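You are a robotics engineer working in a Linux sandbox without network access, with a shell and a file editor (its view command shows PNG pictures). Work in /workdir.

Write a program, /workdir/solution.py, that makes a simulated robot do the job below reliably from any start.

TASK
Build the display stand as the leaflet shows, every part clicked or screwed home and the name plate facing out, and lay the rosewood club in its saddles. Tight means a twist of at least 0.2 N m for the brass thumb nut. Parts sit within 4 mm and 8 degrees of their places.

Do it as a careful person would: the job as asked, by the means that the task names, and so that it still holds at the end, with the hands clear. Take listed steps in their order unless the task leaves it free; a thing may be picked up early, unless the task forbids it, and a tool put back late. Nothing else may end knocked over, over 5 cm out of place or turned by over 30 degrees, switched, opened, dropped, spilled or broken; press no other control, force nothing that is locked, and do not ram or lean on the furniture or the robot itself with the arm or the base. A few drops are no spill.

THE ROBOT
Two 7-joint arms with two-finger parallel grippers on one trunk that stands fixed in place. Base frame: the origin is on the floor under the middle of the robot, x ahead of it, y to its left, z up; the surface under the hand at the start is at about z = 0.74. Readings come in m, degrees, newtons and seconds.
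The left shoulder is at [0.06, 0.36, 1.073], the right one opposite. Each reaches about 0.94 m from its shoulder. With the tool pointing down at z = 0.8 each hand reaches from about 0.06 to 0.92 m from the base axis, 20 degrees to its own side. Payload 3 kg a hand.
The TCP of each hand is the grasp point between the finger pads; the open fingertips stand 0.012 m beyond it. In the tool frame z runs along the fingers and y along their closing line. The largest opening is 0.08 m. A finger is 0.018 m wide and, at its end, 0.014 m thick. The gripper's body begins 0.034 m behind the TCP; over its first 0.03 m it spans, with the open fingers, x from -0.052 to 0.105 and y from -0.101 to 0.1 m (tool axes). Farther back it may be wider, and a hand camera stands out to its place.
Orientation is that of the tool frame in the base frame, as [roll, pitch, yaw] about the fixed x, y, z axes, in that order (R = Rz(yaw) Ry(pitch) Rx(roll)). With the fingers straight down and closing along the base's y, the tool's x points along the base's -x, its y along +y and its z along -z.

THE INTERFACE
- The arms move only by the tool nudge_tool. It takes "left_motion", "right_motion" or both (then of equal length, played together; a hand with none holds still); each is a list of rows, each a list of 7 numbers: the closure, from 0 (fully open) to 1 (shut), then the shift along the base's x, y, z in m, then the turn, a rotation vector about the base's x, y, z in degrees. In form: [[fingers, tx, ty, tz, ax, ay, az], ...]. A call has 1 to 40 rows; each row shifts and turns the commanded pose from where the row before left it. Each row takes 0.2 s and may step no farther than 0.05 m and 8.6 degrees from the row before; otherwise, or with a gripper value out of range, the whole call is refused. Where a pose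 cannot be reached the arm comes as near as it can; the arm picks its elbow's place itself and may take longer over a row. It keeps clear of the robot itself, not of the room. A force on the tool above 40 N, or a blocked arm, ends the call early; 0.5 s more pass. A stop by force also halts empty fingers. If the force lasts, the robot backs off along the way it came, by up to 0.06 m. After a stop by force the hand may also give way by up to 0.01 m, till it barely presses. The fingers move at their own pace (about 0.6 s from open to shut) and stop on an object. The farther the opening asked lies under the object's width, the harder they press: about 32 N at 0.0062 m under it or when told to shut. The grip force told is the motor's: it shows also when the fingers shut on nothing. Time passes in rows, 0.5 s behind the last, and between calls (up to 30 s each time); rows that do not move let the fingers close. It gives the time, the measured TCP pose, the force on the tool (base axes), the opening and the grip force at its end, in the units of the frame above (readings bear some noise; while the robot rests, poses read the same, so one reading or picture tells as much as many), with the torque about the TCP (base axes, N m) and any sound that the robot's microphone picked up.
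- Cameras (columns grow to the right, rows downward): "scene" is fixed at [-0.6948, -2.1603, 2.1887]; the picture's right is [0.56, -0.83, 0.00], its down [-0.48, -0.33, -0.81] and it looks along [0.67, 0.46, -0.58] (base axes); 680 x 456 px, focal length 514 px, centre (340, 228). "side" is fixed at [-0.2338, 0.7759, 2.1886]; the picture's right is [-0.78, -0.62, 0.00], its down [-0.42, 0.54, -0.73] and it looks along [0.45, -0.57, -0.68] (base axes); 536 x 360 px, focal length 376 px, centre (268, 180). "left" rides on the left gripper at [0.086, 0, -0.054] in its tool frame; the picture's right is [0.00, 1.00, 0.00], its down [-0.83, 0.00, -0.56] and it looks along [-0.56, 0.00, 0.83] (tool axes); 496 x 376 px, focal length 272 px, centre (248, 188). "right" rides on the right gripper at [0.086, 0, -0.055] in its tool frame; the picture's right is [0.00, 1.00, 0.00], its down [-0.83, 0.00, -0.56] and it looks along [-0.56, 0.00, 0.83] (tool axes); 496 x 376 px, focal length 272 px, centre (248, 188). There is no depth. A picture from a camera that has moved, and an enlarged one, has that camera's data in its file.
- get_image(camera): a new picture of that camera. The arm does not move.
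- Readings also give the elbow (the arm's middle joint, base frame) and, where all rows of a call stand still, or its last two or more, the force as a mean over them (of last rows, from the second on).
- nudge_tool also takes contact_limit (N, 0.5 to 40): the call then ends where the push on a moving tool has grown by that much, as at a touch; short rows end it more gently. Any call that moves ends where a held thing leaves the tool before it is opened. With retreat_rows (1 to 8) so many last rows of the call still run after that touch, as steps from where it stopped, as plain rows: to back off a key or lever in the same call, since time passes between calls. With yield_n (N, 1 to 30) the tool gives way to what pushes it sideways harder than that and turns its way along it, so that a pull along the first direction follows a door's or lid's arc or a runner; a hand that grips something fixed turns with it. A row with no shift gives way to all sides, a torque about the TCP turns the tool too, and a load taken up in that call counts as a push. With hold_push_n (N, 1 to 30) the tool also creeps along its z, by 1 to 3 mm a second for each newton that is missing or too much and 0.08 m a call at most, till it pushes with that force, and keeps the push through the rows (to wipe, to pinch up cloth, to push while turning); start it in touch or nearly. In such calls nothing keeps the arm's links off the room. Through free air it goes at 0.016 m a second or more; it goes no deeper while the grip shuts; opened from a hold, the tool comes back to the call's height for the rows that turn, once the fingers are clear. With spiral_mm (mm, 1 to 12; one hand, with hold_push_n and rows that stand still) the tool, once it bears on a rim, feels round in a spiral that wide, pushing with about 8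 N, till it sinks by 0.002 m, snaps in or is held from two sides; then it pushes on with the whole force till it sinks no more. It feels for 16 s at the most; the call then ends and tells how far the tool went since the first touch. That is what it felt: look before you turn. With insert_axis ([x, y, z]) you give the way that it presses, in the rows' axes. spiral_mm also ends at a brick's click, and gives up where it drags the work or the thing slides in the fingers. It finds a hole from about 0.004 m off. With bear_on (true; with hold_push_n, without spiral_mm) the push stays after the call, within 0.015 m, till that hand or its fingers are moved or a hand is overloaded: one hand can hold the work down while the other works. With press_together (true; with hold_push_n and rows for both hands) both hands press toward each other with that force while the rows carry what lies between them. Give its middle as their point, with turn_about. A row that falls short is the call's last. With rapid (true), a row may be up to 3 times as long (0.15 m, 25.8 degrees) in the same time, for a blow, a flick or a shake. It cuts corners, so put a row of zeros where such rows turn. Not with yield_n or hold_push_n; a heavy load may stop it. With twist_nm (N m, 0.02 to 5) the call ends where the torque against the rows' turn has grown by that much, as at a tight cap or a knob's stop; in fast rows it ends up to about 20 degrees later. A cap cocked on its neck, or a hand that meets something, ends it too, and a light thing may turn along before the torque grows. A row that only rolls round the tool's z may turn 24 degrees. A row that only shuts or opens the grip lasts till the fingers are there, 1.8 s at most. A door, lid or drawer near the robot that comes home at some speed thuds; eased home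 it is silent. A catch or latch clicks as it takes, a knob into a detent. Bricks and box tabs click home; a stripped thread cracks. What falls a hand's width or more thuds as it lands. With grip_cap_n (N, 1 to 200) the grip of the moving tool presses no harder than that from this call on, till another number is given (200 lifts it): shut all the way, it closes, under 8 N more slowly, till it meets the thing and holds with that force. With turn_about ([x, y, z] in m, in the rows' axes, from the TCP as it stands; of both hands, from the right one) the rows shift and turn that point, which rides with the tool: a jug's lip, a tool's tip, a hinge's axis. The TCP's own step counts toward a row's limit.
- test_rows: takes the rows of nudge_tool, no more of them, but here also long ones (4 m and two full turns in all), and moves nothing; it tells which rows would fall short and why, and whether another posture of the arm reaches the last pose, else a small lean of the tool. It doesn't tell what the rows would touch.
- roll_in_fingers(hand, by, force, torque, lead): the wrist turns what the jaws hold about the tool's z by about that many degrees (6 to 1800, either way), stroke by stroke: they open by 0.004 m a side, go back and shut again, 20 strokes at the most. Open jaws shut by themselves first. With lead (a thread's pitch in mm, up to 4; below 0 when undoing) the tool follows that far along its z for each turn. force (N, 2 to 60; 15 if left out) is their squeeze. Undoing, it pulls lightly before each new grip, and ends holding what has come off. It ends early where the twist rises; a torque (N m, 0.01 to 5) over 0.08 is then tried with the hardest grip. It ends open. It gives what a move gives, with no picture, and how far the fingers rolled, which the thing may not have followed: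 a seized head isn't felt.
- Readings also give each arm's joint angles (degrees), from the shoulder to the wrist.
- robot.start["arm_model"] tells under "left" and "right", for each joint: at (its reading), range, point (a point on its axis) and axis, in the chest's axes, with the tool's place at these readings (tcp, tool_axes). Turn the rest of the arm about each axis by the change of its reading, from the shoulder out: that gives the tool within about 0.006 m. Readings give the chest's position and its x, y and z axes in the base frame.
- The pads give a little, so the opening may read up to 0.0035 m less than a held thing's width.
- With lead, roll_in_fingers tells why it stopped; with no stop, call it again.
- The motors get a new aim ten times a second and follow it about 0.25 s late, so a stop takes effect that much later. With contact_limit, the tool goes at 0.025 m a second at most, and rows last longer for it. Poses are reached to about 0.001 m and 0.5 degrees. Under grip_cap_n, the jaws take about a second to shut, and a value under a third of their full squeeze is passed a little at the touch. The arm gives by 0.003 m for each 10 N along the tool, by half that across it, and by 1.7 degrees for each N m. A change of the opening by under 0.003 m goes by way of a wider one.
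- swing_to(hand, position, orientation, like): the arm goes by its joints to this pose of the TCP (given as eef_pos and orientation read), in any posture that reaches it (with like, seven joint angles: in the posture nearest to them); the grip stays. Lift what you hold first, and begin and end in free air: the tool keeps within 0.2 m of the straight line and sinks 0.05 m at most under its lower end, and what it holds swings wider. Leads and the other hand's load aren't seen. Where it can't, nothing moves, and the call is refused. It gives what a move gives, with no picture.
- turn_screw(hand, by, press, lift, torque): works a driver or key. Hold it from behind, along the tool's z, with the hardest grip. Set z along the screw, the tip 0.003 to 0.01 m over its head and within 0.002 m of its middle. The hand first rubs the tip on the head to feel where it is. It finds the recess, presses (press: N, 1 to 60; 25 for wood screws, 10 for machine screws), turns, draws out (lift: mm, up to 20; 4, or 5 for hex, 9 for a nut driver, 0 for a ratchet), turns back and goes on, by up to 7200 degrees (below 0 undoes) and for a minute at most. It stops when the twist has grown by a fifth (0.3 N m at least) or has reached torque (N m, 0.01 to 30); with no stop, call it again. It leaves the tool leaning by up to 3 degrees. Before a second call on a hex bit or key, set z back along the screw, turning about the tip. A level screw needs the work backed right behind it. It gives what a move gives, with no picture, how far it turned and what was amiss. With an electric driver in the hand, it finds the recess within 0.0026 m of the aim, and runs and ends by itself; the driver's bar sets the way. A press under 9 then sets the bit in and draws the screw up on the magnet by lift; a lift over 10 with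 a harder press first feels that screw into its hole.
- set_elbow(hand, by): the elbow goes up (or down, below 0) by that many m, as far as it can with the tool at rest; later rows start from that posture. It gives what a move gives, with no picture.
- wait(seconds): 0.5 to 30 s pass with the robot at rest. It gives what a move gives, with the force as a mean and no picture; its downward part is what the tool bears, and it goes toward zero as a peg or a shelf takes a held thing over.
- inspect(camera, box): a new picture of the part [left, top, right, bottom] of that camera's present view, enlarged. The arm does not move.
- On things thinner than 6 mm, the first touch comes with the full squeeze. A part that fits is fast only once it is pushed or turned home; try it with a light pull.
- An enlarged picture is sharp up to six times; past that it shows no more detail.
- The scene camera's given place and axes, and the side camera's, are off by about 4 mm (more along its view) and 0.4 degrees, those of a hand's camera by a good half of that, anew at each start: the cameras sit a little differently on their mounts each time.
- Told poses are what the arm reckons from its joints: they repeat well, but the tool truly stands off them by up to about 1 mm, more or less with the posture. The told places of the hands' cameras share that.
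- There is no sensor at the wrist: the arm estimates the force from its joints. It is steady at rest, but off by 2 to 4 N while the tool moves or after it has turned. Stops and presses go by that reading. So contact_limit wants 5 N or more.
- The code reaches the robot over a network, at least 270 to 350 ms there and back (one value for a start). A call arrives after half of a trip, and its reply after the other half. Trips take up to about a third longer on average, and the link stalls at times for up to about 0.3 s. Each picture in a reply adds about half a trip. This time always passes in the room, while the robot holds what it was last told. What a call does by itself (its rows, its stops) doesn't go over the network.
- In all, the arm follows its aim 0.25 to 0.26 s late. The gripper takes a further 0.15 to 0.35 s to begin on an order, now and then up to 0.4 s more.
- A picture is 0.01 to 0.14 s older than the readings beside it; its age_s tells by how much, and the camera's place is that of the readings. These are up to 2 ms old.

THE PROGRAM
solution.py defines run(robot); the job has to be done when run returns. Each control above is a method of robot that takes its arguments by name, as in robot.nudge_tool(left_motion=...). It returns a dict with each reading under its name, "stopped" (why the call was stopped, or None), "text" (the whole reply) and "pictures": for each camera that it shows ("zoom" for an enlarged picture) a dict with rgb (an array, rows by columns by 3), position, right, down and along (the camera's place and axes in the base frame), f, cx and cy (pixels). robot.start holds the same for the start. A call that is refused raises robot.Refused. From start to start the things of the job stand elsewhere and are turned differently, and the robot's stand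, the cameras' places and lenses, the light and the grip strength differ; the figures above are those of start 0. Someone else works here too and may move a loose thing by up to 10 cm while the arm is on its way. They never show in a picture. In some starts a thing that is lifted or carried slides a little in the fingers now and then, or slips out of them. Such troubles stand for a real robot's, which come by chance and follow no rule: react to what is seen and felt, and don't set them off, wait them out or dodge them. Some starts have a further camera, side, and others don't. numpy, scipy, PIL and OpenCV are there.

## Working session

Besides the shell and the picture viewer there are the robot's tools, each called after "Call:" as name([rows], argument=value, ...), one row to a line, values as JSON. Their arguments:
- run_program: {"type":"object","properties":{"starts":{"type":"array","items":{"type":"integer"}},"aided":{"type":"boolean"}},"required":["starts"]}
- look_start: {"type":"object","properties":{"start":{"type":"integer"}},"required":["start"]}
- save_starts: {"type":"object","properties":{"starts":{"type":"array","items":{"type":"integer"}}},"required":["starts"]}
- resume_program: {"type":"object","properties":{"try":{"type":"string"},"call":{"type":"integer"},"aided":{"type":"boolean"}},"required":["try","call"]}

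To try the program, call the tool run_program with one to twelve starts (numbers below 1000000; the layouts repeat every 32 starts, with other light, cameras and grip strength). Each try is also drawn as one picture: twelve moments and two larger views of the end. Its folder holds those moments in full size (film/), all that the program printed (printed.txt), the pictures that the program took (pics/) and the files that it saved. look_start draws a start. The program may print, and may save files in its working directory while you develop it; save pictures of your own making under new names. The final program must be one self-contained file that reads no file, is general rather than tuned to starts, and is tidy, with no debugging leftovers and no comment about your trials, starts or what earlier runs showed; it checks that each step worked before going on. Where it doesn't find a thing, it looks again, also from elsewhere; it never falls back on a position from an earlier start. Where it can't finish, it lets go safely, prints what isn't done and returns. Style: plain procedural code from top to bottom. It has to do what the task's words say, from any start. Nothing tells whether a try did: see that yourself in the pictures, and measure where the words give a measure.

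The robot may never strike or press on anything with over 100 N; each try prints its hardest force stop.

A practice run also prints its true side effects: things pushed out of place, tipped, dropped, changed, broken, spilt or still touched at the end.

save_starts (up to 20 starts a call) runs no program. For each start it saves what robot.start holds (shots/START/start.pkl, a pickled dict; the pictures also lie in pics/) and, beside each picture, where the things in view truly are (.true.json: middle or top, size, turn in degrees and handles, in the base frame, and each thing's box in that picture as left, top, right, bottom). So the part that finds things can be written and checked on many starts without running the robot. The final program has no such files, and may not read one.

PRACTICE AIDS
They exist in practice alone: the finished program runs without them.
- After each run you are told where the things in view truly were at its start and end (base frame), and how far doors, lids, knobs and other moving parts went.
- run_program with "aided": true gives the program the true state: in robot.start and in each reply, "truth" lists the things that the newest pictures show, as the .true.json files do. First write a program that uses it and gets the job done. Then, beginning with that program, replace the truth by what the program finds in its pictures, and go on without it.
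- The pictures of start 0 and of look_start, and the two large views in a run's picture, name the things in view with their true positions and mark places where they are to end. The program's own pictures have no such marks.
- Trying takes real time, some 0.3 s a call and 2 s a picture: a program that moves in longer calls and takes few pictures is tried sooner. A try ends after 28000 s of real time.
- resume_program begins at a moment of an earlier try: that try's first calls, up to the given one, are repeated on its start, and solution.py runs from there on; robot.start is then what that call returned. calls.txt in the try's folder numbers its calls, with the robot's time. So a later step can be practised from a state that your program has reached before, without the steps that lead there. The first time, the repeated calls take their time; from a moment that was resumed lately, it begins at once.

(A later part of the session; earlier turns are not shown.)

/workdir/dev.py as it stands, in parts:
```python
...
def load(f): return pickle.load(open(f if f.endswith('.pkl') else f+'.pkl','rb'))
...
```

```bash
cd /workdir; cat src/c_arms.py src/d_vision.py
```

```text
# ---------------------------------------------------------------- the arms

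FINGERS_DOWN = np.diag([-1.0, 1.0, -1.0])
WIDEST = 0.08
WRIST_MIDDLE = -45


def tool_pose(position, yaw, pitch=0.0, roll=0.0):
    """Fingers down; at yaw 0 the camera is on the robot's side, and a pitch tips the fingers away from it."""
    return frame(position, turn('ZYX', [yaw, -pitch, roll]) @ FINGERS_DOWN)


def tool_angles(hand, pose, wrist=WRIST_MIDDLE):
    """Yaw, pitch and roll, with the yaw counted within the turn that keeps the last joint nearest to wrist."""
    yaw, pitch, roll = Rotation.from_matrix(pose[:3, :3] @ FINGERS_DOWN).as_euler('ZYX', degrees=True)
    expected = yaw_at(hand, pose, wrist)
    return np.array([expected + wrap(yaw - expected), -pitch, roll])


def yaw_at(hand, pose, wrist):
    return heading(pose[:3, 3] - cell['shoulder'][hand]) + wrist * SIDE[hand]


def reading(hand, name):
    return np.array(cell['reading'][f'{hand}_{name}'])


def tool(hand):
    return frame(reading(hand, 'eef_pos'), turn('xyz', reading(hand, 'orientation')))


def command(name, **arguments):
    """Calls a control and keeps track of the poses that the arms are told to hold."""
    cell['reading'] = reply = getattr(cell['robot'], name)(**arguments)
    trace(name, arguments, reply)  # DEV
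    for hand in HANDS:
        aim, reached = cell['aim'][hand], tool(hand)
        if apart(aim, reached) > 0.002 or np.linalg.norm(turn_between(aim, reached)) > 1.5:
            cell['aim'][hand] = reached
    return reply


def rows_through(hand, goals, pace):
    rows, last = [], cell['aim'][hand]
    start = np.r_[last[:3, 3], tool_angles(hand, last, reading(hand, 'joint angles')[6])]
    for goal in goals:
        change = np.r_[goal[:3, 3], tool_angles(hand, goal)] - start
        count = int(max(np.linalg.norm(change[:3]) / pace, np.abs(change[3:]).sum() / 8)) + 1
        for step in range(1, count + 1):
            between = start + change * step / count
            pose = tool_pose(between[:3], *between[3:])
            rows.append([cell['closure'][hand], *(pose[:3, 3] - last[:3, 3]), *turn_between(last, pose)])
            last = pose
        start = start + change
    return np.array(rows).reshape(-1, 7).tolist()


def still_rows(hand, count):
    return [[cell['closure'][hand], 0, 0, 0, 0, 0, 0]] * count


def move(hand, *goals, pace=0.04, settle=0, **options):
    """Takes the tool through the goals in straight lines; tells whether it came to the last of them."""
    rows = rows_through(hand, goals, pace) + still_rows(hand, settle)
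    cell['aim'][hand] = goals[-1]
    for first in range(0, len(rows), 40):
        if first + 40 < len(rows):
            cell['reading'] = reply = cell['robot'].nudge_tool(**{f'{hand}_motion': rows[first:first + 40]}, **options)
        else:
            reply = command('nudge_tool', **{f'{hand}_motion': rows[first:]}, **options)
        if reply['stopped']:
            cell['aim'][hand] = tool(hand)
            return False
    return apart(tool(hand), goals[-1]) < 0.004


def set_gap(hand, gap, **options):
    cell['closure'][hand] = float(np.clip(1 - gap / WIDEST, 0, 1))
    command('nudge_tool', **{f'{hand}_motion': still_rows(hand, 1)}, **options)
    return float(reading(hand, 'finger_gap'))


def reach_margin(hand, pose):
    """How far, in m, the wrist is from the nearer bound of the shell that it can move in."""
    along, shoulder = pose[:3, 2], cell['shoulder'][hand]
    flange = pose[:3, 3] - 0.207 * along
    inward = shoulder - flange
    span = np.linalg.norm(flange + 0.088 * unit(inward - along * (inward @ along)) - shoulder)
    return min(0.712 - span, span - 0.228)


def wrist_margin(hand, pose):
    return 160 - abs(tool_angles(hand, pose)[0] - yaw_at(hand, pose, WRIST_MIDDLE))


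def begin(robot):
    start = robot.start
    cell.update(robot=robot, reading=start, things=[], closure={hand: 0.0 for hand in HANDS})
    cell['aim'] = {hand: tool(hand) for hand in HANDS}
    cell['shoulder'] = {hand: np.array(start['chest position']) + (0.06, 0.36 * SIDE[hand], 0) for hand in HANDS}
# ---------------------------------------------------------------- pictures, and fitting shapes to them

FOOTPRINT = np.array([(x, y, z) for x in (-1, 1) for y in (-1, 1) for z in (-1, 1)])


def finger_edges(gap):
    """The sharp edges of both fingertips that a hand's own camera sees, in the tool frame."""
    ends = [((8.88, 9.51, 8.42), (9.09, 9.41, -5.66)), ((9.6, 8.07, -5.7), (-8.36, 8.06, -5.76)),
            ((10.58, 1.4, 8.36), (8.32, 8.95, 10.55)), ((-8.37, 0.15, -5.35), (-8.54, 6.98, -5.46)),
            ((8.68, 14.44, 8.33), (8.9, 14.43, -5.18))]
    edges = np.vstack([line(start, end, (1, 0, 0), (0, 0, -1), spacing=0.7) for start, end in ends])
    edges[:, 1] += gap / 2
    return np.vstack([edges, edges * np.r_[1, -1, 1, 1, -1, np.ones(8)]])


def finger_mask(view, gap):
    """True where the hand's own fingers don't hide the room."""
    mask = np.ones(view['image'].shape[:2], np.uint8)
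    for side in (-1, 1):
        tip = FOOTPRINT * (10.5, 8, 9.5) + (0.5, 7.3, 2.5)
        shank = np.vstack([FOOTPRINT * (10, 4, 1) + (0, 11, -6), FOOTPRINT * (13, 13, 1) + (0, 24, -46)])
        for corners in (tip, shank):
            pixels = project(view, carry_points(view['tool'], (corners * MM + (0, gap / 2, 0)) * (1, side, 1)))
            cv2.fillConvexPoly(mask, cv2.convexHull(pixels.astype(np.int32)), 0)
    return mask > 0


def make_view(hand, picture, tool_now, gap):
    image = cv2.GaussianBlur(picture['rgb'].astype(np.float32), (0, 0), 0.8)
    view = dict(image=image, tool=tool_now, pose=tool_now @ cell['mount'][hand], f=picture['f'],
                centre=np.array([picture['cx'], picture['cy']]), gap=gap)
    view['clear'] = finger_mask(view, gap)
    return view


def take_view(hand, around=None):
    """A picture from a hand's camera, enlarged so that it just holds the given points if there are any."""
    if around is None:
        picture = cell['robot'].get_image(camera=hand)['pictures'][hand]
    else:
        f, size = cell['lens'][hand]
        pixels = project(dict(pose=tool(hand) @ cell['mount'][hand], f=f, centre=size / 2), around)
        low, high = np.clip(pixels.min(0), 0, size), np.clip(pixels.max(0), 0, size)
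        half = size / 2 * max(((high - low) / size).max(), 0.2)
        middle = np.clip((low + high) / 2, half, size - half)
        box = np.r_[middle - half, middle + half].round().astype(int).tolist()
        picture = cell['robot'].inspect(camera=hand, box=box)['pictures']['zoom']
    view = make_view(hand, picture, tool(hand), float(reading(hand, 'finger_gap')))
    keep(view, picture, hand)  # DEV
    return view


def project(view, points):
    seen = (np.asarray(points) - view['pose'][:3, 3]) @ view['pose'][:3, :3]
    return view['centre'] + view['f'] * seen[..., :2] / np.maximum(seen[..., 2:], 1e-3)


def sample(image, pixels):
    """The image's values at an array of rows of pixel places."""
    spots = np.clip(pixels - 0.5, -1e4, 1e4).astype(np.float32)
    return cv2.remap(image, spots[..., 0], spots[..., 1], cv2.INTER_LINEAR, borderMode=cv2.BORDER_REPLICATE)


def in_view(view, pixels, margin=3):
    height, width = view['clear'].shape
    inside = np.all((pixels > margin) & (pixels < np.array([width, height]) - margin), axis=-1)
    columns, rows = np.clip(pixels, 0, (width - 1, height - 1)).astype(int).transpose(-1, *range(pixels.ndim - 1))
    return inside & view['clear'][rows, columns]


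def hidden_by(solids, points, eye):
    rays = unit(eye - points)
    steps = np.geomspace(0.0015, 0.09, 16)
    return distance_to(solids, points[:, None] + rays[:, None] * steps[:, None]).min(1) < -0.0003


def outline(model, pose, eye):
    """The places and tangents, in the shape's own frame, of its edges that show from eye."""
    eye, edges = carry_points(inverse(pose), eye), model['edges']
    rays, rounding = unit(eye - edges[:, :3]), edges[:, 12:]
    face_a, face_b = (edges[:, 6:9] * rays).sum(1), (edges[:, 9:12] * rays).sum(1)
    outward = unit(np.cross(edges[:, 3:6], rays))
    outward *= np.sign((outward * (edges[:, 6:9] + edges[:, 9:12])).sum(1, keepdims=True))
    places = edges[:, :3] + outward * rounding / np.sqrt(1 - (rounding / np.linalg.norm(eye - edges[:, :3], axis=1)[:, None]) ** 2)
    shown = np.where(rounding[:, 0] > 0, face_a * face_b < 0, np.maximum(face_a, face_b) > 0.1)
    shown &= np.abs((edges[:, 3:6] * rays).sum(1)) < 0.95
    places, tangents = places[shown], edges[shown, 3:6]
    free = ~hidden_by(model['solids'], places, eye) if len(model['solids']) else np.ones(len(places), bool)
    return places[free], tangents[free]


def visible_edges(model, pose, view, others=()):
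    """The outline, less what is out of the picture, behind the fingers or behind other things."""
    eye = view['pose'][:3, 3]
    places, tangents = outline(model, pose, eye)
    points = carry_points(pose, places)
    free = in_view(view, project(view, points))
    for other in others:
        into = inverse(other['pose'])
        solids, local = SHAPES[other['kind']]['solids'], carry_points(into, points)
        near = free & (distance_to(solids, local) < 0.09)
        if near.any():
            free[near] = ~hidden_by(solids, local[near], carry_points(into, eye))
    return places[free], tangents[free]


def search_edges(view, points, tangents, reach):
    """Seeks the likeliest step in colour across each edge point, up to reach (m) to each side.

    Gives the gap to it in m at the point's depth, how that gap changes as the point moves, and the step's strength.
    """
    pixels = project(view, points)
    along = unit(project(view, points + 1e-4 * tangents) - pixels)
    across = np.c_[-along[:, 1], along[:, 0]]
    seen = (points - view['pose'][:3, 3]) @ view['pose'][:3, :3]
    scale = view['f'] / seen[:, 2]
    span = max(reach * np.median(scale), 1.5)
    steps = np.arange(-np.ceil(span) - 1, np.ceil(span) + 1.1, 0.5)
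    lines = pixels[:, None] + steps[:, None] * across[:, None]
    profile = sum(sample(view['image'], lines + shift * along[:, None]) for shift in (-1.5, 0, 1.5)) / 3
    slope = np.linalg.norm(profile[:, 2:] - profile[:, :-2], axis=2) / np.sqrt(profile[:, 1:-1].mean(2) / 128 + 0.15)
    before, middle, after, steps = slope[:, :-2], slope[:, 1:-1], slope[:, 2:], steps[2:-2]
    merit = np.sqrt(middle) * ((middle >= before) & (middle >= after)) * np.exp(-(steps / span) ** 2)
    best = np.arange(len(points)), merit.argmax(1)
    bend = np.minimum(before[best] - 2 * middle[best] + after[best], -1e-6)
    found = steps[best[1]] + 0.5 * np.clip(0.5 * (before[best] - after[best]) / bend, -1, 1)
    gradient = np.c_[across, -(across * seen[:, :2]).sum(1) / seen[:, 2]] @ view['pose'][:3, :3].T
    return found / scale, gradient, middle[best] * (merit[best] > 0), scale


def draw_onto(pose, shown, doubt, reaches):
    """Draws a pose onto the edges in the pictures; gives it with the share of the edges that were found.

    shown lists (view, places, tangents). doubt tells how far the pose may be off: along its own axes in mm,
    and about them in degrees. reaches are the search widths of the rounds, in mm.
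    """
    shown = [entry for entry in shown if len(entry[1]) > 5]
    if not shown:
        return pose, 0.0
    doubt, moved = np.r_[np.array(doubt[:3]) * MM, np.radians(doubt[3:])], np.zeros(6)
    for reach in reaches:
        gaps, slopes, strengths, blurs = [], [], [], []
        for view, places, tangents in shown:
            gap, gradient, strength, scale = search_edges(
                view, carry_points(pose, places), tangents @ pose[:3, :3].T, reach * MM)
            gradient = gradient @ pose[:3, :3]
            gaps.append(gap)
            slopes.append(np.c_[gradient, np.cross(places, gradient)])
            strengths.append(strength)
            blurs.append(np.hypot(0.5 / scale, 0.15 * MM))
        gaps, slopes, strengths, blurs = map(np.concatenate, (gaps, slopes, strengths, blurs))
        trust, spread = np.clip((strengths - 2) / 8, 0, 1), np.maximum(blurs, 0.25 * reach * MM)
        step = np.zeros(6)
        for _ in range(5):
            weights = 0.2 * trust / (spread ** 2 + (gaps - slopes @ step) ** 2)
            step = np.linalg.solve(slopes.T * weights @ slopes + np.diag(doubt ** -2),
                                   slopes.T * weights @ gaps - moved * doubt ** -2)
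        moved += step
        pose = pose @ frame(step[:3], Rotation.from_rotvec(step[3:]).as_matrix())
    return pose, float(np.mean(trust * np.exp(-0.5 * ((gaps - slopes @ step) / (1.3 * blurs)) ** 2)))


def fit(kind, pose, views, doubt, reaches=(4, 2.5, 1.5, 1), others=()):
    shown = [(view, *visible_edges(SHAPES[kind], pose, view, others)) for view in views]
    return draw_onto(pose, shown, doubt, reaches)


def corrected_mount(mount, views):
    """The camera's true place on its hand, going by where the fingers show in close views."""
    into, shown = inverse(mount), []
    for view in views:
        edges = finger_edges(view['gap'])
        own = dict(view, pose=np.eye(4), clear=np.ones_like(view['clear']))
        places = carry_points(into, edges[:, :3])
        inside = in_view(own, project(own, places), margin=25)
        shown.append((own, places[inside], edges[inside, 3:6] @ into[:3, :3].T))
    starts = itertools.product((-2.5, 0, 2.5), (-2.5, 0, 2.5), (-4, 0, 4))
    fits = [draw_onto(frame(np.array(start) * MM), shown, (3, 3, 3, 0.25, 0.25, 0.25), (2, 1.2, 0.8, 0.5, 0.4))
            for start in starts]
    error, share = max(fits, key=lambda found: found[1])
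    return mount @ inverse(error), share


def calibrate(hand):
    picture = cell['robot'].start['pictures'][hand]
    cell['lens'][hand] = picture['f'], np.array(picture['rgb'].shape[1::-1], float)
    views = []
    for gap, sides in ((0.016, [(-1, 1)]), (WIDEST, [(-1,), (1,)])):
        gap = set_gap(hand, gap)
        tip = FOOTPRINT * 0.015 + (0, gap / 2 + 0.007, 0.003)
        for group in sides:
            views.append(take_view(hand, carry_points(tool(hand), np.vstack([tip * (1, side, 1) for side in group]))))
    cell['mount'][hand], share = corrected_mount(cell['mount'][hand], views)
    return share
```

```bash
cd /workdir; cat src/e_finding.py src/dev_tools.py t_survey.py t.py t3.py
```

```text
# ---------------------------------------------------------------- finding things on the table

def make_chart(views, low, high, cell_size):
    """A top view of the table between two corners, whose layers are worked out when they are first needed."""
    xs, ys = (np.arange(low[axis], high[axis], cell_size) for axis in (0, 1))
    grid, parts = np.stack(np.meshgrid(xs, ys), -1), []
    points = np.dstack([grid, np.full(grid.shape[:2], cell['table'] + 0.02)])
    for view in views:
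        rays = view['pose'][:3, 3] - points
        distance = np.linalg.norm(rays, axis=-1)
        rows, columns = np.nonzero(in_view(view, project(view, points), -30) & (rays[..., 2] > 0.45 * distance))
        if len(rows) > 50:
            window = slice(rows.min(), rows.max() + 1), slice(columns.min(), columns.max() + 1)
            parts.append((view, window, (rays[..., 2] / distance ** 3)[window].astype(np.float32)))
    return dict(parts=parts, size=cell_size, grid=grid, layers={})


def seen_on_plane(chart, height):
    """For each view: its window of the chart, what it shows of a level plane there, and how well it shows it."""
    for view, window, weight in chart['parts']:
        lens = np.array([[view['f'], 0, view['centre'][0] - 0.5], [0, view['f'], view['centre'][1] - 0.5], [0, 0, 1]])
        plane = np.c_[np.eye(3, 2) * chart['size'], np.r_[chart['grid'][window][0, 0], height] - view['pose'][:3, 3]]
        warp = dict(M=lens @ view['pose'][:3, :3].T @ plane, dsize=weight.shape[::-1], flags=cv2.WARP_INVERSE_MAP | 1)
        clear = cv2.erode(cv2.warpPerspective(view['clear'].astype(np.float32), **warp), np.ones((3, 3)))
        yield window, cv2.warpPerspective(view['image'], **warp), weight * (clear > 0.99)


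def edge_layer(chart, height):
    """How the edges that lie at this height run, over all views: the cosine and sine of twice their angle."""
    level = round(height / 0.002)
    if level not in chart['layers']:
        sums, channels = np.zeros((3, *chart['grid'].shape[:2]), np.float32), np.ones((1, 3), np.float32)
        for window, top, weight in seen_on_plane(chart, level * 0.002):
            dx, dy = cv2.Sobel(top, -1, 1, 0, scale=1 / 8), cv2.Sobel(top, -1, 0, 1, scale=1 / 8)
            cos, sin = cv2.transform(dy * dy - dx * dx, channels), cv2.transform(-2 * dx * dy, channels)
            share = weight / (cv2.magnitude(cos, sin) + 0.16 * cv2.transform(top, channels) + 9)
            sums[(slice(None), *window)] += cos * share, sin * share, weight
        chart['layers'][level] = sums[:2] / (sums[2] + 1e-3)
    return chart['layers'][level]


def match_outline(chart, kind, rest, floor):
    """For each cell, how well the part's outline from above is seen if it rests there, turned as in rest."""
    places, tangents = outline(SHAPES[kind], rest, rest[:3, 3] + 10 * UP)
    points, tangents = carry_points(rest, places), tangents @ rest[:3, :3].T
    ways = np.c_[tangents[:, 0] ** 2 - tangents[:, 1] ** 2, 2 * tangents[:, 0] * tangents[:, 1]]
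    cells, levels = np.round(points[:, :2] / chart['size']).astype(int), np.round((floor + points[:, 2]) / 0.002)
    pad, score = np.abs(cells).max(), 0
    for level in np.unique(levels):
        for layer, way in zip(edge_layer(chart, level * 0.002), ways.T):
            stencil = np.zeros((2 * pad + 1, 2 * pad + 1), np.float32)
            np.add.at(stencil, tuple(cells[levels == level, ::-1].T + pad), way[levels == level])
            score = score + cv2.filter2D(layer, -1, stencil, borderType=cv2.BORDER_CONSTANT)
    return score / len(points)


def candidates(chart, kind, rests, floors, count):
    """The likeliest poses of a thing, given the ways that it may rest and the heights that it may rest at."""
    options = list(itertools.product(rests, floors))
    best, choice = np.full(chart['grid'].shape[:2], -1, np.float32), np.zeros(chart['grid'].shape[:2], int)
    for number, (rest, floor) in enumerate(options):
        score = match_outline(chart, kind, rest, floor)
        best, choice = np.maximum(best, score), np.where(score > best, number, choice)
    poses = []
    for _ in range(count):
        row, column = np.unravel_index(best.argmax(), best.shape)
        rest, floor = options[choice[row, column]]
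        poses.append((shifted(rest, np.r_[chart['grid'][row, column], floor]), float(best[row, column])))
        best[np.linalg.norm(chart['grid'] - chart['grid'][row, column], axis=-1) < 0.012] = -1
    return poses
import pickle, time
np.set_printoptions(suppress=True, linewidth=200, precision=4)
NAMES = {'walnut plinth': 'plinth', 'red leather panel': 'panel', 'wooden token': 'token', 'silver washer': 'washer', 'name plate': 'plate', 'rosewood club': 'club', 'brass thumb nut': 'nut', 'silver concho': 'concho'}
VERBOSE = [1]
def trace(name, arguments, reply):
    cell['calls'] = cell.get('calls', 0) + 1
    opts = {k: v for k, v in arguments.items() if 'motion' not in k}
    h = arguments.get('hand') or ('left' if 'left_motion' in arguments else 'right')
    known = ('eef_pos', 'orientation', 'ft_force', 'mean force', 'wrist_torque', 'finger_gap', 'grasp_force', 'joint angles', 'elbow', 'chest position', 'chest axes', 'time_s', 'truth', 'stops so far')
    extra = [l for l in reply['text'].split('\n') if l.strip() and not l.split(':')[0].endswith(known) and 'joints allow' not in l]
    extra = ' '.join(extra).replace('the force on the tool changed by as much as was asked', 'TOUCH').replace("; the commanded pose now lies on the row's line, as far along as the tool got", '').replace('; the commanded pose is now the measured one', '')
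    if VERBOSE[0] > 1 or (VERBOSE[0] and (opts or extra or reply['stopped'])):
        print('   ', round(reply['time_s'], 1), name[:5], h[0], ' '.join(f'{k[:6]}={np.round(v, 3) if k != "hand" else ""}' for k, v in opts.items()), (reading(h, 'eef_pos') * 1e3).round(1), 'F', reading(h, 'ft_force'), 'gap', round(reply[h + '_finger_gap'] * 1e3, 1), '|', extra[:330])
def truth_things(T):
    out = []
    for t in T:
        kind = NAMES.get(t['name'], t['name'])
        z = t['foot_top_z'][0]
        if kind == 'plinth': z += 0.024
        if kind == 'club': z = t['centre'][2] - 0.034
        out.append(dict(kind=kind, pose=frame([*t['centre'][:2], z], turn('z', t['yaw'])), tilt=t['tilt']))
    return out
def shot(h, name, box=None):
    r = cell['robot'].get_image(camera=h) if box is None else cell['robot'].inspect(camera=h, box=box)
    pic = list(r['pictures'].values())[0]
    pic['tool'] = tool(h); pic['gap'] = float(reading(h, 'finger_gap')); pic['truth'] = r.get('truth'); pic['hand'] = h
    cv2.imwrite(name + '.png', pic['rgb'][:, :, ::-1]); pickle.dump(pic, open(name + '.pkl', 'wb'))
    return r
NOMINAL = frame((0.0857, 0, -0.0548), np.array([(0, 1, 0), (-0.8269, 0, -0.5623), (-0.5623, 0, 0.8269)]).T)
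def keep(view, picture, hand):
    cell['shots'] = n = cell.get('shots', 0) + 1
    view['n'] = n
    pickle.dump(dict(rgb=picture['rgb'], f=picture['f'], cx=picture['cx'], cy=picture['cy'], tool=view['tool'], gap=float(reading(hand, 'finger_gap')), hand=hand, mount=cell['mount'][hand]), open(f'v{n:03d}.pkl', 'wb'))
def load_view(f):
    p = pickle.load(open(f, 'rb'))
    cell.setdefault('mount', {h: NOMINAL for h in HANDS})
    if 'mount' in p: cell['mount'][p['hand']] = p['mount']
    v = make_view(p['hand'], p, p['tool'], p['gap']); v['rgb'] = p['rgb']; v['gap'] = p['gap']; v['hand'] = p['hand']; v['truth'] = p.get('truth')
    return v
def draw(view, items, sc=1.0, others=()):
    im = view['image'].clip(0, 255).astype(np.uint8)[:, :, ::-1].copy() if 'rgb' not in view else view['rgb'][:, :, ::-1].copy()
    im[~view['clear']] = im[~view['clear']] // 2 + np.array([0, 0, 60], np.uint8)
    im = cv2.resize(im, None, fx=sc, fy=sc, interpolation=cv2.INTER_CUBIC)
    for model, pose in items:
        P, T = visible_edges(model, pose, view, others)
        for u in project(view, carry_points(pose, P)):
            cv2.circle(im, (int((u[0] * sc - .5) * 16), int((u[1] * sc - .5) * 16)), 10, (0, 255, 0), -1, cv2.LINE_AA, 4)
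    return im
def montage(ims, cols, name='m.png'):
    ims = list(ims) + [ims[0] * 0] * (-len(ims) % cols)
    cv2.imwrite(name, np.vstack([np.hstack(ims[i:i + cols]) for i in range(0, len(ims), cols)]))
def run(robot):
    begin(robot)
    VERBOSE[0]=1
    things=truth_things(robot.start['truth'])
    pickle.dump(robot.start['truth'],open('T.pkl','wb'))
    px=[t for t in things if t['kind']=='plinth'][0]['pose'][0,3]
    for h in HANDS: move(h,tool_pose((0.45,0.42*SIDE[h],1.02),0,-22))
    for h in HANDS:
        k=0
        for x,pitch,ys in((0.42,-22,(0.54,0.32,0.10)),(0.56,-15,(0.10,0.32,0.54)),(min(px+0.11,0.76),-5,(0.56,0.34,0.12))):
            for y in ys:
                move(h,tool_pose((x,y*SIDE[h],0.97),0,pitch),pace=0.049,settle=2)
                shot(h,f'{h}{k}'); k+=1
                if k==2:
                    for s in(-1,1):
                        u=int(248+s*0.052*271.5/0.095); shot(h,f'f{h}{s}',[u-82,250,u+82,374])
                    set_gap(h,0.016); shot(h,f'f{h}0',[166,250,330,374]); cell['closure'][h]=0
        print(h,reading(h,'joint angles'))
        move(h,tool_pose((0.45,0.42*SIDE[h],1.02),0,0),pace=0.049)
    print(time.time())
from sol import *
import sys
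def survey_views(s):
    R=f'runs/011_start{s}/'; views=[]
    cell['mount']={h:NOMINAL for h in HANDS}
    for h in HANDS:
        m,share=corrected_mount(NOMINAL,[load_view(R+f'f{h}{k}.pkl') for k in(-1,0,1)]); cell['mount'][h]=m
        d=inverse(NOMINAL)@m
        if share<0.9: print(s,h,'CAL',round(share,2),(d[:3,3]*1e3).round(2))
        views+=[load_view(R+f'{h}{k}.pkl') for k in range(9)]
    T={}
    for l in [pickle.load(open(R+'T.pkl','rb'))]+[v['truth'] for v in views]:
        for t in truth_things(l): T[t['kind'],*t['pose'][:2,3].round(2)]=t
    return views,list(T.values())
if __name__=='__main__':
  for s in range(32,44):
    views,T=survey_views(s)
    t0=time.time()
    chart=make_chart(views,(0.22,-0.75),(1.0,0.75),0.002)
    line_=f'{s} '
    for kind in ('washer','nut','token','concho','slim pillar','stout pillar','small saddle','large saddle'):
        per=SHAPES[kind]['period']
        rests=[frame(rotation=turn('z',a)) for a in(range(0,per,12) if per else [0])]
        C=candidates(chart,kind,rests,(0.74,0.744),12)
        tr=[t for t in T if t['kind']==kind]
        hit=[i for i,(p,sc) in enumerate(C) if any(apart(p,t['pose'])<0.008 for t in tr)]
        miss=[sc for i,(p,sc) in enumerate(C) if i not in hit]
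        line_+=f"{kind[:7]} {hit}/{len(tr)} {' '.join('%.2f'%C[i][1] for i in hit)} v {miss[0]:.2f} | "
    print(line_,round(time.time()-t0,1),flush=True)
    if s==33: break
import pickle,numpy as np
np.set_printoptions(suppress=True,linewidth=200,precision=2)
rows=pickle.load(open('rows.pkl','rb'))
for k in dict.fromkeys(r[1] for r in rows):
    G=[r for r in rows if r[1]==k and r[2]]; B=[r for r in rows if r[1]==k and not r[2]]
    f=lambda r:np.array([r[3],r[4],(r[5]-r[6])/sum(r[5:8]),(r[6]-r[7])/sum(r[5:8]),sum(r[5:8])/3])
    A=np.array([f(r) for r in G]); E=np.array([np.r_[r[9],r[10]] for r in G])
    print(k,len(G),'lo',A.min(0),'hi',A.max(0),'err',E.mean(0),np.abs(E).max(0))
    lo,hi=A.min(0)-[0,0,.04,.04,30],A.max(0)+[0,0,.04,.04,30]
    Bs=sorted([r for r in B if (f(r)[2:]>lo[2:]).all() and (f(r)[2:]<hi[2:]).all()],key=lambda r:-r[3]-r[4])
    for r in Bs[:4]: print('     false',r[0],f(r),r[8],r[9])
```

View /workdir/m.png

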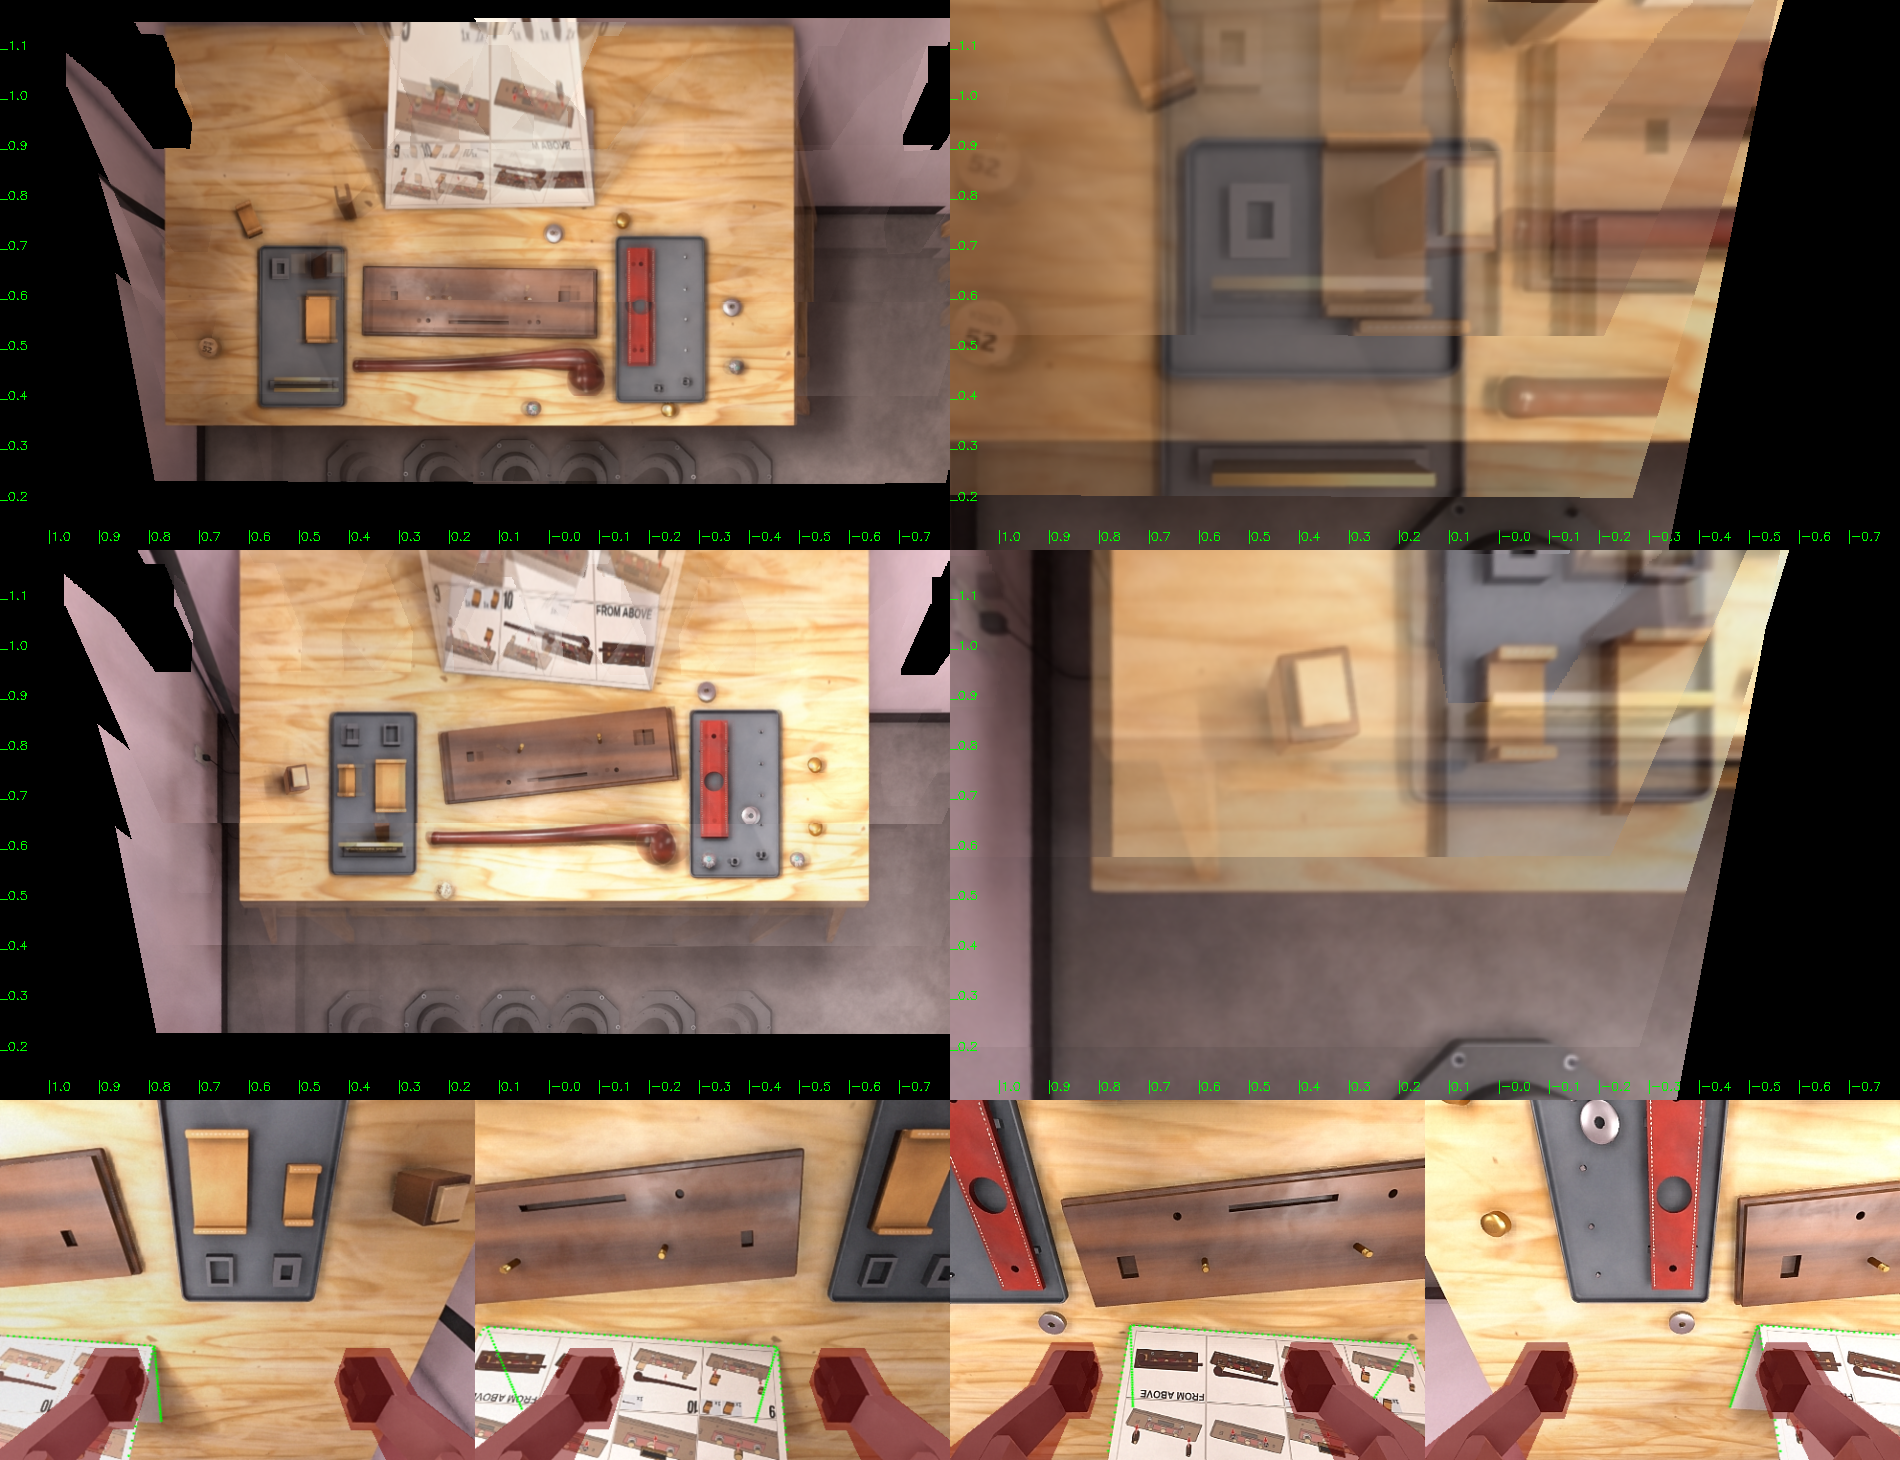

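```bash
cd /workdir; cat t_mech.py; cat t2.py; cat t4.py; ls runs/011_start32 runs/010_start31 | head -100; python -c "
import pickle
T=pickle.load(open('runs/011_start32/T.pkl','rb'))
for t in T: print({k:v for k,v in t.items() if k!='box'})
" | cut -c1-260
```

```text
def at(p,z): q=p.copy(); q[2,3]=z; return q
def run(robot):
    begin(robot)
    things=truth_things(robot.start['truth'])
    plinth=[t for t in things if t['kind']=='plinth'][0]['pose']
    park={h:tool_pose((0.38,0.45*SIDE[h],1.05),0) for h in HANDS}
    for h in HANDS: move(h,park[h])
    last='right'
    for k,(kind,foot,depth) in enumerate(STEPS):
        print('STEP',k,kind)
        m=SHAPES[kind]
        t=[t for t in things if t['kind']==kind and not t.get('used')][0]; t['used']=True
        h='left' if t['pose'][1,3]>0.05 else 'right'
        if h!=last: move(last,at(tool(last),1.0),park[last]); last=h
        seat=plinth@frame(np.array(foot)*MM)
        key=list(m['widths'])[-1 if 'large' in kind else 0]; w=m['widths'][key]*MM
        G=tool_pose((*np.array(m.get('handle',(0,0)))*MM,m['grip']*MM),key)
        src=t['pose']
        if m['period']==0: src=frame(src[:3,3],turn('z',{2:45,4:90}.get(k,0))); seat=frame(seat[:3,3],turn('z',0))
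        if m['period']==180:
            F=frame(rotation=turn('z',180))
            src=max((src,src@F),key=lambda p:wrist_margin(h,p@G)); seat=max((seat,seat@F),key=lambda p:wrist_margin(h,p@G))
        if kind=='club': G=G@frame(rotation=turn('z',180))
        g=src@G; s=seat@G
        cell['closure'][h]=1-min(0.08,w+0.010)/0.08
        move(h,at(g,0.88),shifted(g,UP*0.04),settle=3); shot(h,f'{k}_pre')
        move(h,g,pace=0.01,contact_limit=8)
        set_gap(h,0); print('gap',reading(h,'finger_gap'))
        hi=max(0.88,s[2,3]+0.04)
        move(h,at(g,hi),at(s,hi),shifted(s,UP*(depth*MM+0.008)),settle=3)
        shot(h,f'{k}_hover'); shot(h,f'{k}_hoverz',[148,225,348,376])
        togo=lambda:print('    left to go',((tool(h)[:3,3]-s[:3,3])*1e3).round(1))
        move(h,shifted(s,-UP*0.006),pace=0.004,contact_limit=6); togo()
        if tool(h)[2,3]-s[2,3]>0.004 and kind!='club':
            command('nudge_tool',**{h+'_motion':still_rows(h,3)},hold_push_n=8 if kind!='nut' else 6,spiral_mm=3); togo(); cell['aim'][h]=tool(h)
        if kind=='nut':
            for i in range(4):
                r=command('roll_in_fingers',hand=h,by=1800,force=20,torque=0.3,lead=1.5); togo()
                if r['stopped'] or 'twist' in r['text']: break
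        elif kind!='club':
            for f in(10,18,28):
                r=command('nudge_tool',**{h+'_motion':still_rows(h,8)},hold_push_n=f); togo()
            if k==0: print(r['text'][:1500],r.keys())
            cell['aim'][h]=tool(h)
            move(h,shifted(tool(h),UP*0.002),settle=3); print('    pull',reading(h,'ft_force')); togo()
            move(h,shifted(tool(h),-UP*0.002))
        set_gap(h,w+0.012)
        move(h,shifted(tool(h),UP*0.035),settle=3)
        r=shot(h,f'{k}_after'); print([(t['name'],t['centre'],t['yaw'],t['tilt'],t['foot_top_z']) for t in r['truth'] if NAMES.get(t['name'],t['name']) in(kind,'plinth')])
        plinth=[t for t in truth_things(r['truth']) if t['kind']=='plinth'][0]['pose']
        move(h,at(tool(h),hi))
from t import *
SP={'washer':[(11*np.cos(a),11*np.sin(a),8.7) for a in np.arange(8)*np.pi/4],'nut':[(8*np.cos(a),8*np.sin(a),16) for a in np.arange(8)*np.pi/4],
'token':[(15*np.cos(a),15*np.sin(a),22) for a in np.arange(8)*np.pi/4],'concho':[(1.5*np.cos(a),1.5*np.sin(a),26.5) for a in np.arange(8)*np.pi/4],
'slim pillar':[(a*12,b*15,z) for a,b in((1,0),(-1,0),(0,1),(0,-1)) for z in(25,50)],'stout pillar':[(a*16,b*20,z) for a,b in((1,0),(-1,0),(0,1),(0,-1)) for z in(25,50)],
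'small saddle':[(a*7,b*10,14) for a in(-1,1) for b in(-1,0,1)],'large saddle':[(a*15,b*20,14) for a in(-1,1) for b in(-1,0,1)]}
cell['table']=0.74
rows=[]
for s in range(32,44):
    views,T=survey_views(s)
    t0=time.time()
    chart=make_chart(views,(0.22,-0.75),(1.0,0.75),0.002)
    for kind in SP:
        per=SHAPES[kind]['period']
        rests=[frame(rotation=turn('z',a)) for a in(range(0,per,12) if per else [0])]
        C=candidates(chart,kind,rests,(0.74,0.744),6)
        for p,sc in C:
            vs=sorted([v for v in views if in_view(v,project(v,p[None,:3,3]+0.01*UP))[0]],key=lambda v:apart(v['pose'],p))[:5]
            q,share=fit(kind,p,vs,(3,3,2,.01,.01,6 if per else .01),(3,2,1.5),others=[])
            cols=[]
            for v in vs:
                P=np.array(SP[kind])*MM; ok=~hidden_by(SHAPES[kind]['solids'],P,carry_points(inverse(q),v['pose'][:3,3]))
                u=project(v,carry_points(q,P)); ok&=in_view(v,u)
                cols+=list(sample(v['image'],u[None])[0][ok])
            c=np.median(cols,0) if cols else np.ones(3)
            near=min(T,key=lambda t:np.linalg.norm((t['pose']-q)[:2,3]))
            good=near['kind']==kind and apart(q,near['pose'])<0.006
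            rows.append((s,kind,good,sc,share,*c,near['kind'] if apart(q,near['pose'])<0.03 else '-',(q-near['pose'])[:3,3]*1e3,wrap(heading(q[:3,0])-heading(near['pose'][:3,0]),per or 1)))
    print(s,round(time.time()-t0,1),end=' ',flush=True)
pickle.dump(rows,open('rows.pkl','wb'))
from t import *
cell['table']=0.74
ims=[]
leaf=shape([line((-210,-96,3),(210,-96,3),(0,-.9,.45),(0,0,1))]+[line((x,-96,3),(x,38,265),(0,-.9,.45),(0,0,1)) for x in(-210,210)]+[line((x,-96,1),(x,96,1),(0,0,1),(0,0,1)) for x in(-210,210)],[block(0,0,-9,-8,1,1)])
for s in(34,39):
    views,T=survey_views(s)
    print([(t['kind'],t['pose'][:3,3],heading(t['pose'][:3,0])) for t in T if t['kind'] in('leaflet','plinth','club')])
    for z,sub in((0.74,views),(0.0,[views[0],views[5],views[6]])):
        cell['table']=z
        chart=make_chart(sub,(0.1,-0.8),(1.2,1.1),0.002)
        tot=np.zeros((*chart['grid'].shape[:2],3));w=np.zeros(tot.shape[:2])+1e-9
        for win,top,wt in seen_on_plane(chart,z): tot[win]+=top*wt[...,None]**3; w[win]+=wt**3
        im=(tot/w[...,None]).astype(np.uint8)[:,:,::-1].transpose(1,0,2)[::-1,::-1].copy()
        for y in np.arange(-0.7,1.1,0.1): cv2.putText(im,f'|{y:.1f}',(int((1.1-y)/0.002)-3,540),0,0.4,(0,255,0))
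        for x in np.arange(0.2,1.2,0.1): cv2.putText(im,f'_{x:.1f}',(0,int((1.2-x)/0.002)),0,0.4,(0,255,0))
        ims.append(im)
    L=[t for t in T if t['kind']=='leaflet']
    if L: montage([draw(views[k],[(leaf,L[0]['pose'])]) for k in(7,8,17,16)],4,'m2.png')
montage(ims,2)
a=cv2.imread('m.png');b=cv2.imread('m2.png');b=cv2.resize(b,(a.shape[1],360));cv2.imwrite('m.png',np.vstack([a,b]))
runs/010_start31:
0_after.pkl
0_after.png
0_hover.pkl
0_hover.png
0_hoverz.pkl
0_hoverz.png
0_pre.pkl
0_pre.png
10_after.pkl
10_after.png
10_hover.pkl
10_hover.png
10_hoverz.pkl
10_hoverz.png
10_pre.pkl
10_pre.png
11_after.pkl
11_after.png
11_hover.pkl
11_hover.png
11_hoverz.pkl
11_hoverz.png
11_pre.pkl
11_pre.png
12_after.pkl
12_after.png
12_hover.pkl
12_hover.png
12_hoverz.pkl
12_hoverz.png
12_pre.pkl
12_pre.png
13_after.pkl
13_after.png
13_hover.pkl
13_hover.png
13_hoverz.pkl
13_hoverz.png
13_pre.pkl
13_pre.png
1_after.pkl
1_after.png
1_hover.pkl
1_hover.png
1_hoverz.pkl
1_hoverz.png
1_pre.pkl
1_pre.png
2_after.pkl
2_after.png
2_hover.pkl
2_hover.png
2_hoverz.pkl
2_hoverz.png
2_pre.pkl
2_pre.png
3_after.pkl
3_after.png
3_hover.pkl
3_hover.png
3_hoverz.pkl
3_hoverz.png
3_pre.pkl
3_pre.png
4_after.pkl
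4_after.png
4_hover.pkl
4_hover.png
4_hoverz.pkl
4_hoverz.png
4_pre.pkl
4_pre.png
5_after.pkl
5_after.png
5_hover.pkl
5_hover.png
5_hoverz.pkl
5_hoverz.png
5_pre.pkl
5_pre.png
6_after.pkl
6_after.png
6_hover.pkl
6_hover.png
6_hoverz.pkl
6_hoverz.png
6_pre.pkl
6_pre.png
7_after.pkl
7_after.png
7_hover.pkl
7_hover.png
7_hoverz.pkl
7_hoverz.png
7_pre.pkl
7_pre.png
8_after.pkl
8_after.png
8_hover.pkl
{'name': 'walnut plinth', 'centre': [0.69, -0.009, 0.764], 'size': [0.47, 0.14, 0.048], 'yaw': -94.0, 'tilt': 0, 'foot_top_z': [0.74, 0.788]}
{'name': 'red leather panel', 'centre': [0.633, -0.33, 0.755], 'size': [0.23, 0.052, 0.008], 'yaw': 0.0, 'tilt': 0, 'foot_top_z': [0.751, 0.759]}
{'name': 'wooden token', 'centre': [0.659, 0.505, 0.751], 'size': [0.036, 0.036, 0.022], 'yaw': 173.0, 'tilt': 0, 'foot_top_z': [0.74, 0.762]}
{'name': 'silver washer', 'centre': [0.474, -0.339, 0.748], 'size': [0.036, 0.036, 0.009], 'yaw': -89.0, 'tilt': 0, 'foot_top_z': [0.744, 0.753]}
{'name': 'name plate', 'centre': [0.493, 0.352, 0.764], 'size': [0.11, 0.006, 0.04], 'yaw': -90.0, 'tilt': 0, 'foot_top_z': [0.744, 0.784]}
{'name': 'silver washer', 'centre': [0.531, -0.512, 0.744], 'size': [0.036, 0.036, 0.009], 'yaw': -38.0, 'tilt': 0, 'foot_top_z': [0.74, 0.749]}
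{'name': 'rosewood club', 'centre': [0.508, -0.01, 0.774], 'size': [0.499, 0.09, 0.07], 'yaw': -90.0, 'tilt': 0, 'foot_top_z': [0.737, 0.81]}
{'name': 'slim pillar', 'centre': [0.535, 0.373, 0.781], 'size': [0.024, 0.03, 0.074], 'yaw': 56.0, 'tilt': 0, 'foot_top_z': [0.744, 0.818]}
{'name': 'brass thumb nut', 'centre': [0.463, -0.4, 0.752], 'size': [0.027, 0.027, 0.017], 'yaw': -9.0, 'tilt': 0, 'foot_top_z': [0.744, 0.761]}
{'name': 'brass thumb nut', 'centre': [0.429, -0.192, 0.748], 'size': [0.027, 0.027, 0.017], 'yaw': 115.0, 'tilt': 0, 'foot_top_z': [0.74, 0.757]}
{'name': 'silver concho', 'centre': [0.413, -0.395, 0.753], 'size': [0.028, 0.028, 0.027], 'yaw': 25.0, 'tilt': 0, 'foot_top_z': [0.74, 0.767]}
{'name': 'stout pillar', 'centre': [0.539, 0.477, 0.777], 'size': [0.032, 0.04, 0.074], 'yaw': -26.0, 'tilt': 0, 'foot_top_z': [0.74, 0.814]}
{'name': 'small saddle', 'centre': [0.633, 0.402, 0.756], 'size': [0.03, 0.058, 0.025], 'yaw': -90.0, 'tilt': 0, 'foot_top_z': [0.744, 0.769]}
{'name': 'silver concho', 'centre': [0.42, -0.502, 0.753], 'size': [0.028, 0.028, 0.027], 'yaw': 46.0, 'tilt': 0, 'foot_top_z': [0.74, 0.767]}
{'name': 'large saddle', 'centre': [0.623, 0.32, 0.756], 'size': [0.056, 0.096, 0.025], 'yaw': -90.0, 'tilt': 0, 'foot_top_z': [0.744, 0.769]}
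{'name': 'pillar tray', 'centre': [0.608, 0.352, 0.748], 'size': [0.17, 0.32, 0.016], 'yaw': -90.0, 'tilt': 0, 'foot_top_z': [0.74, 0.756]}
```

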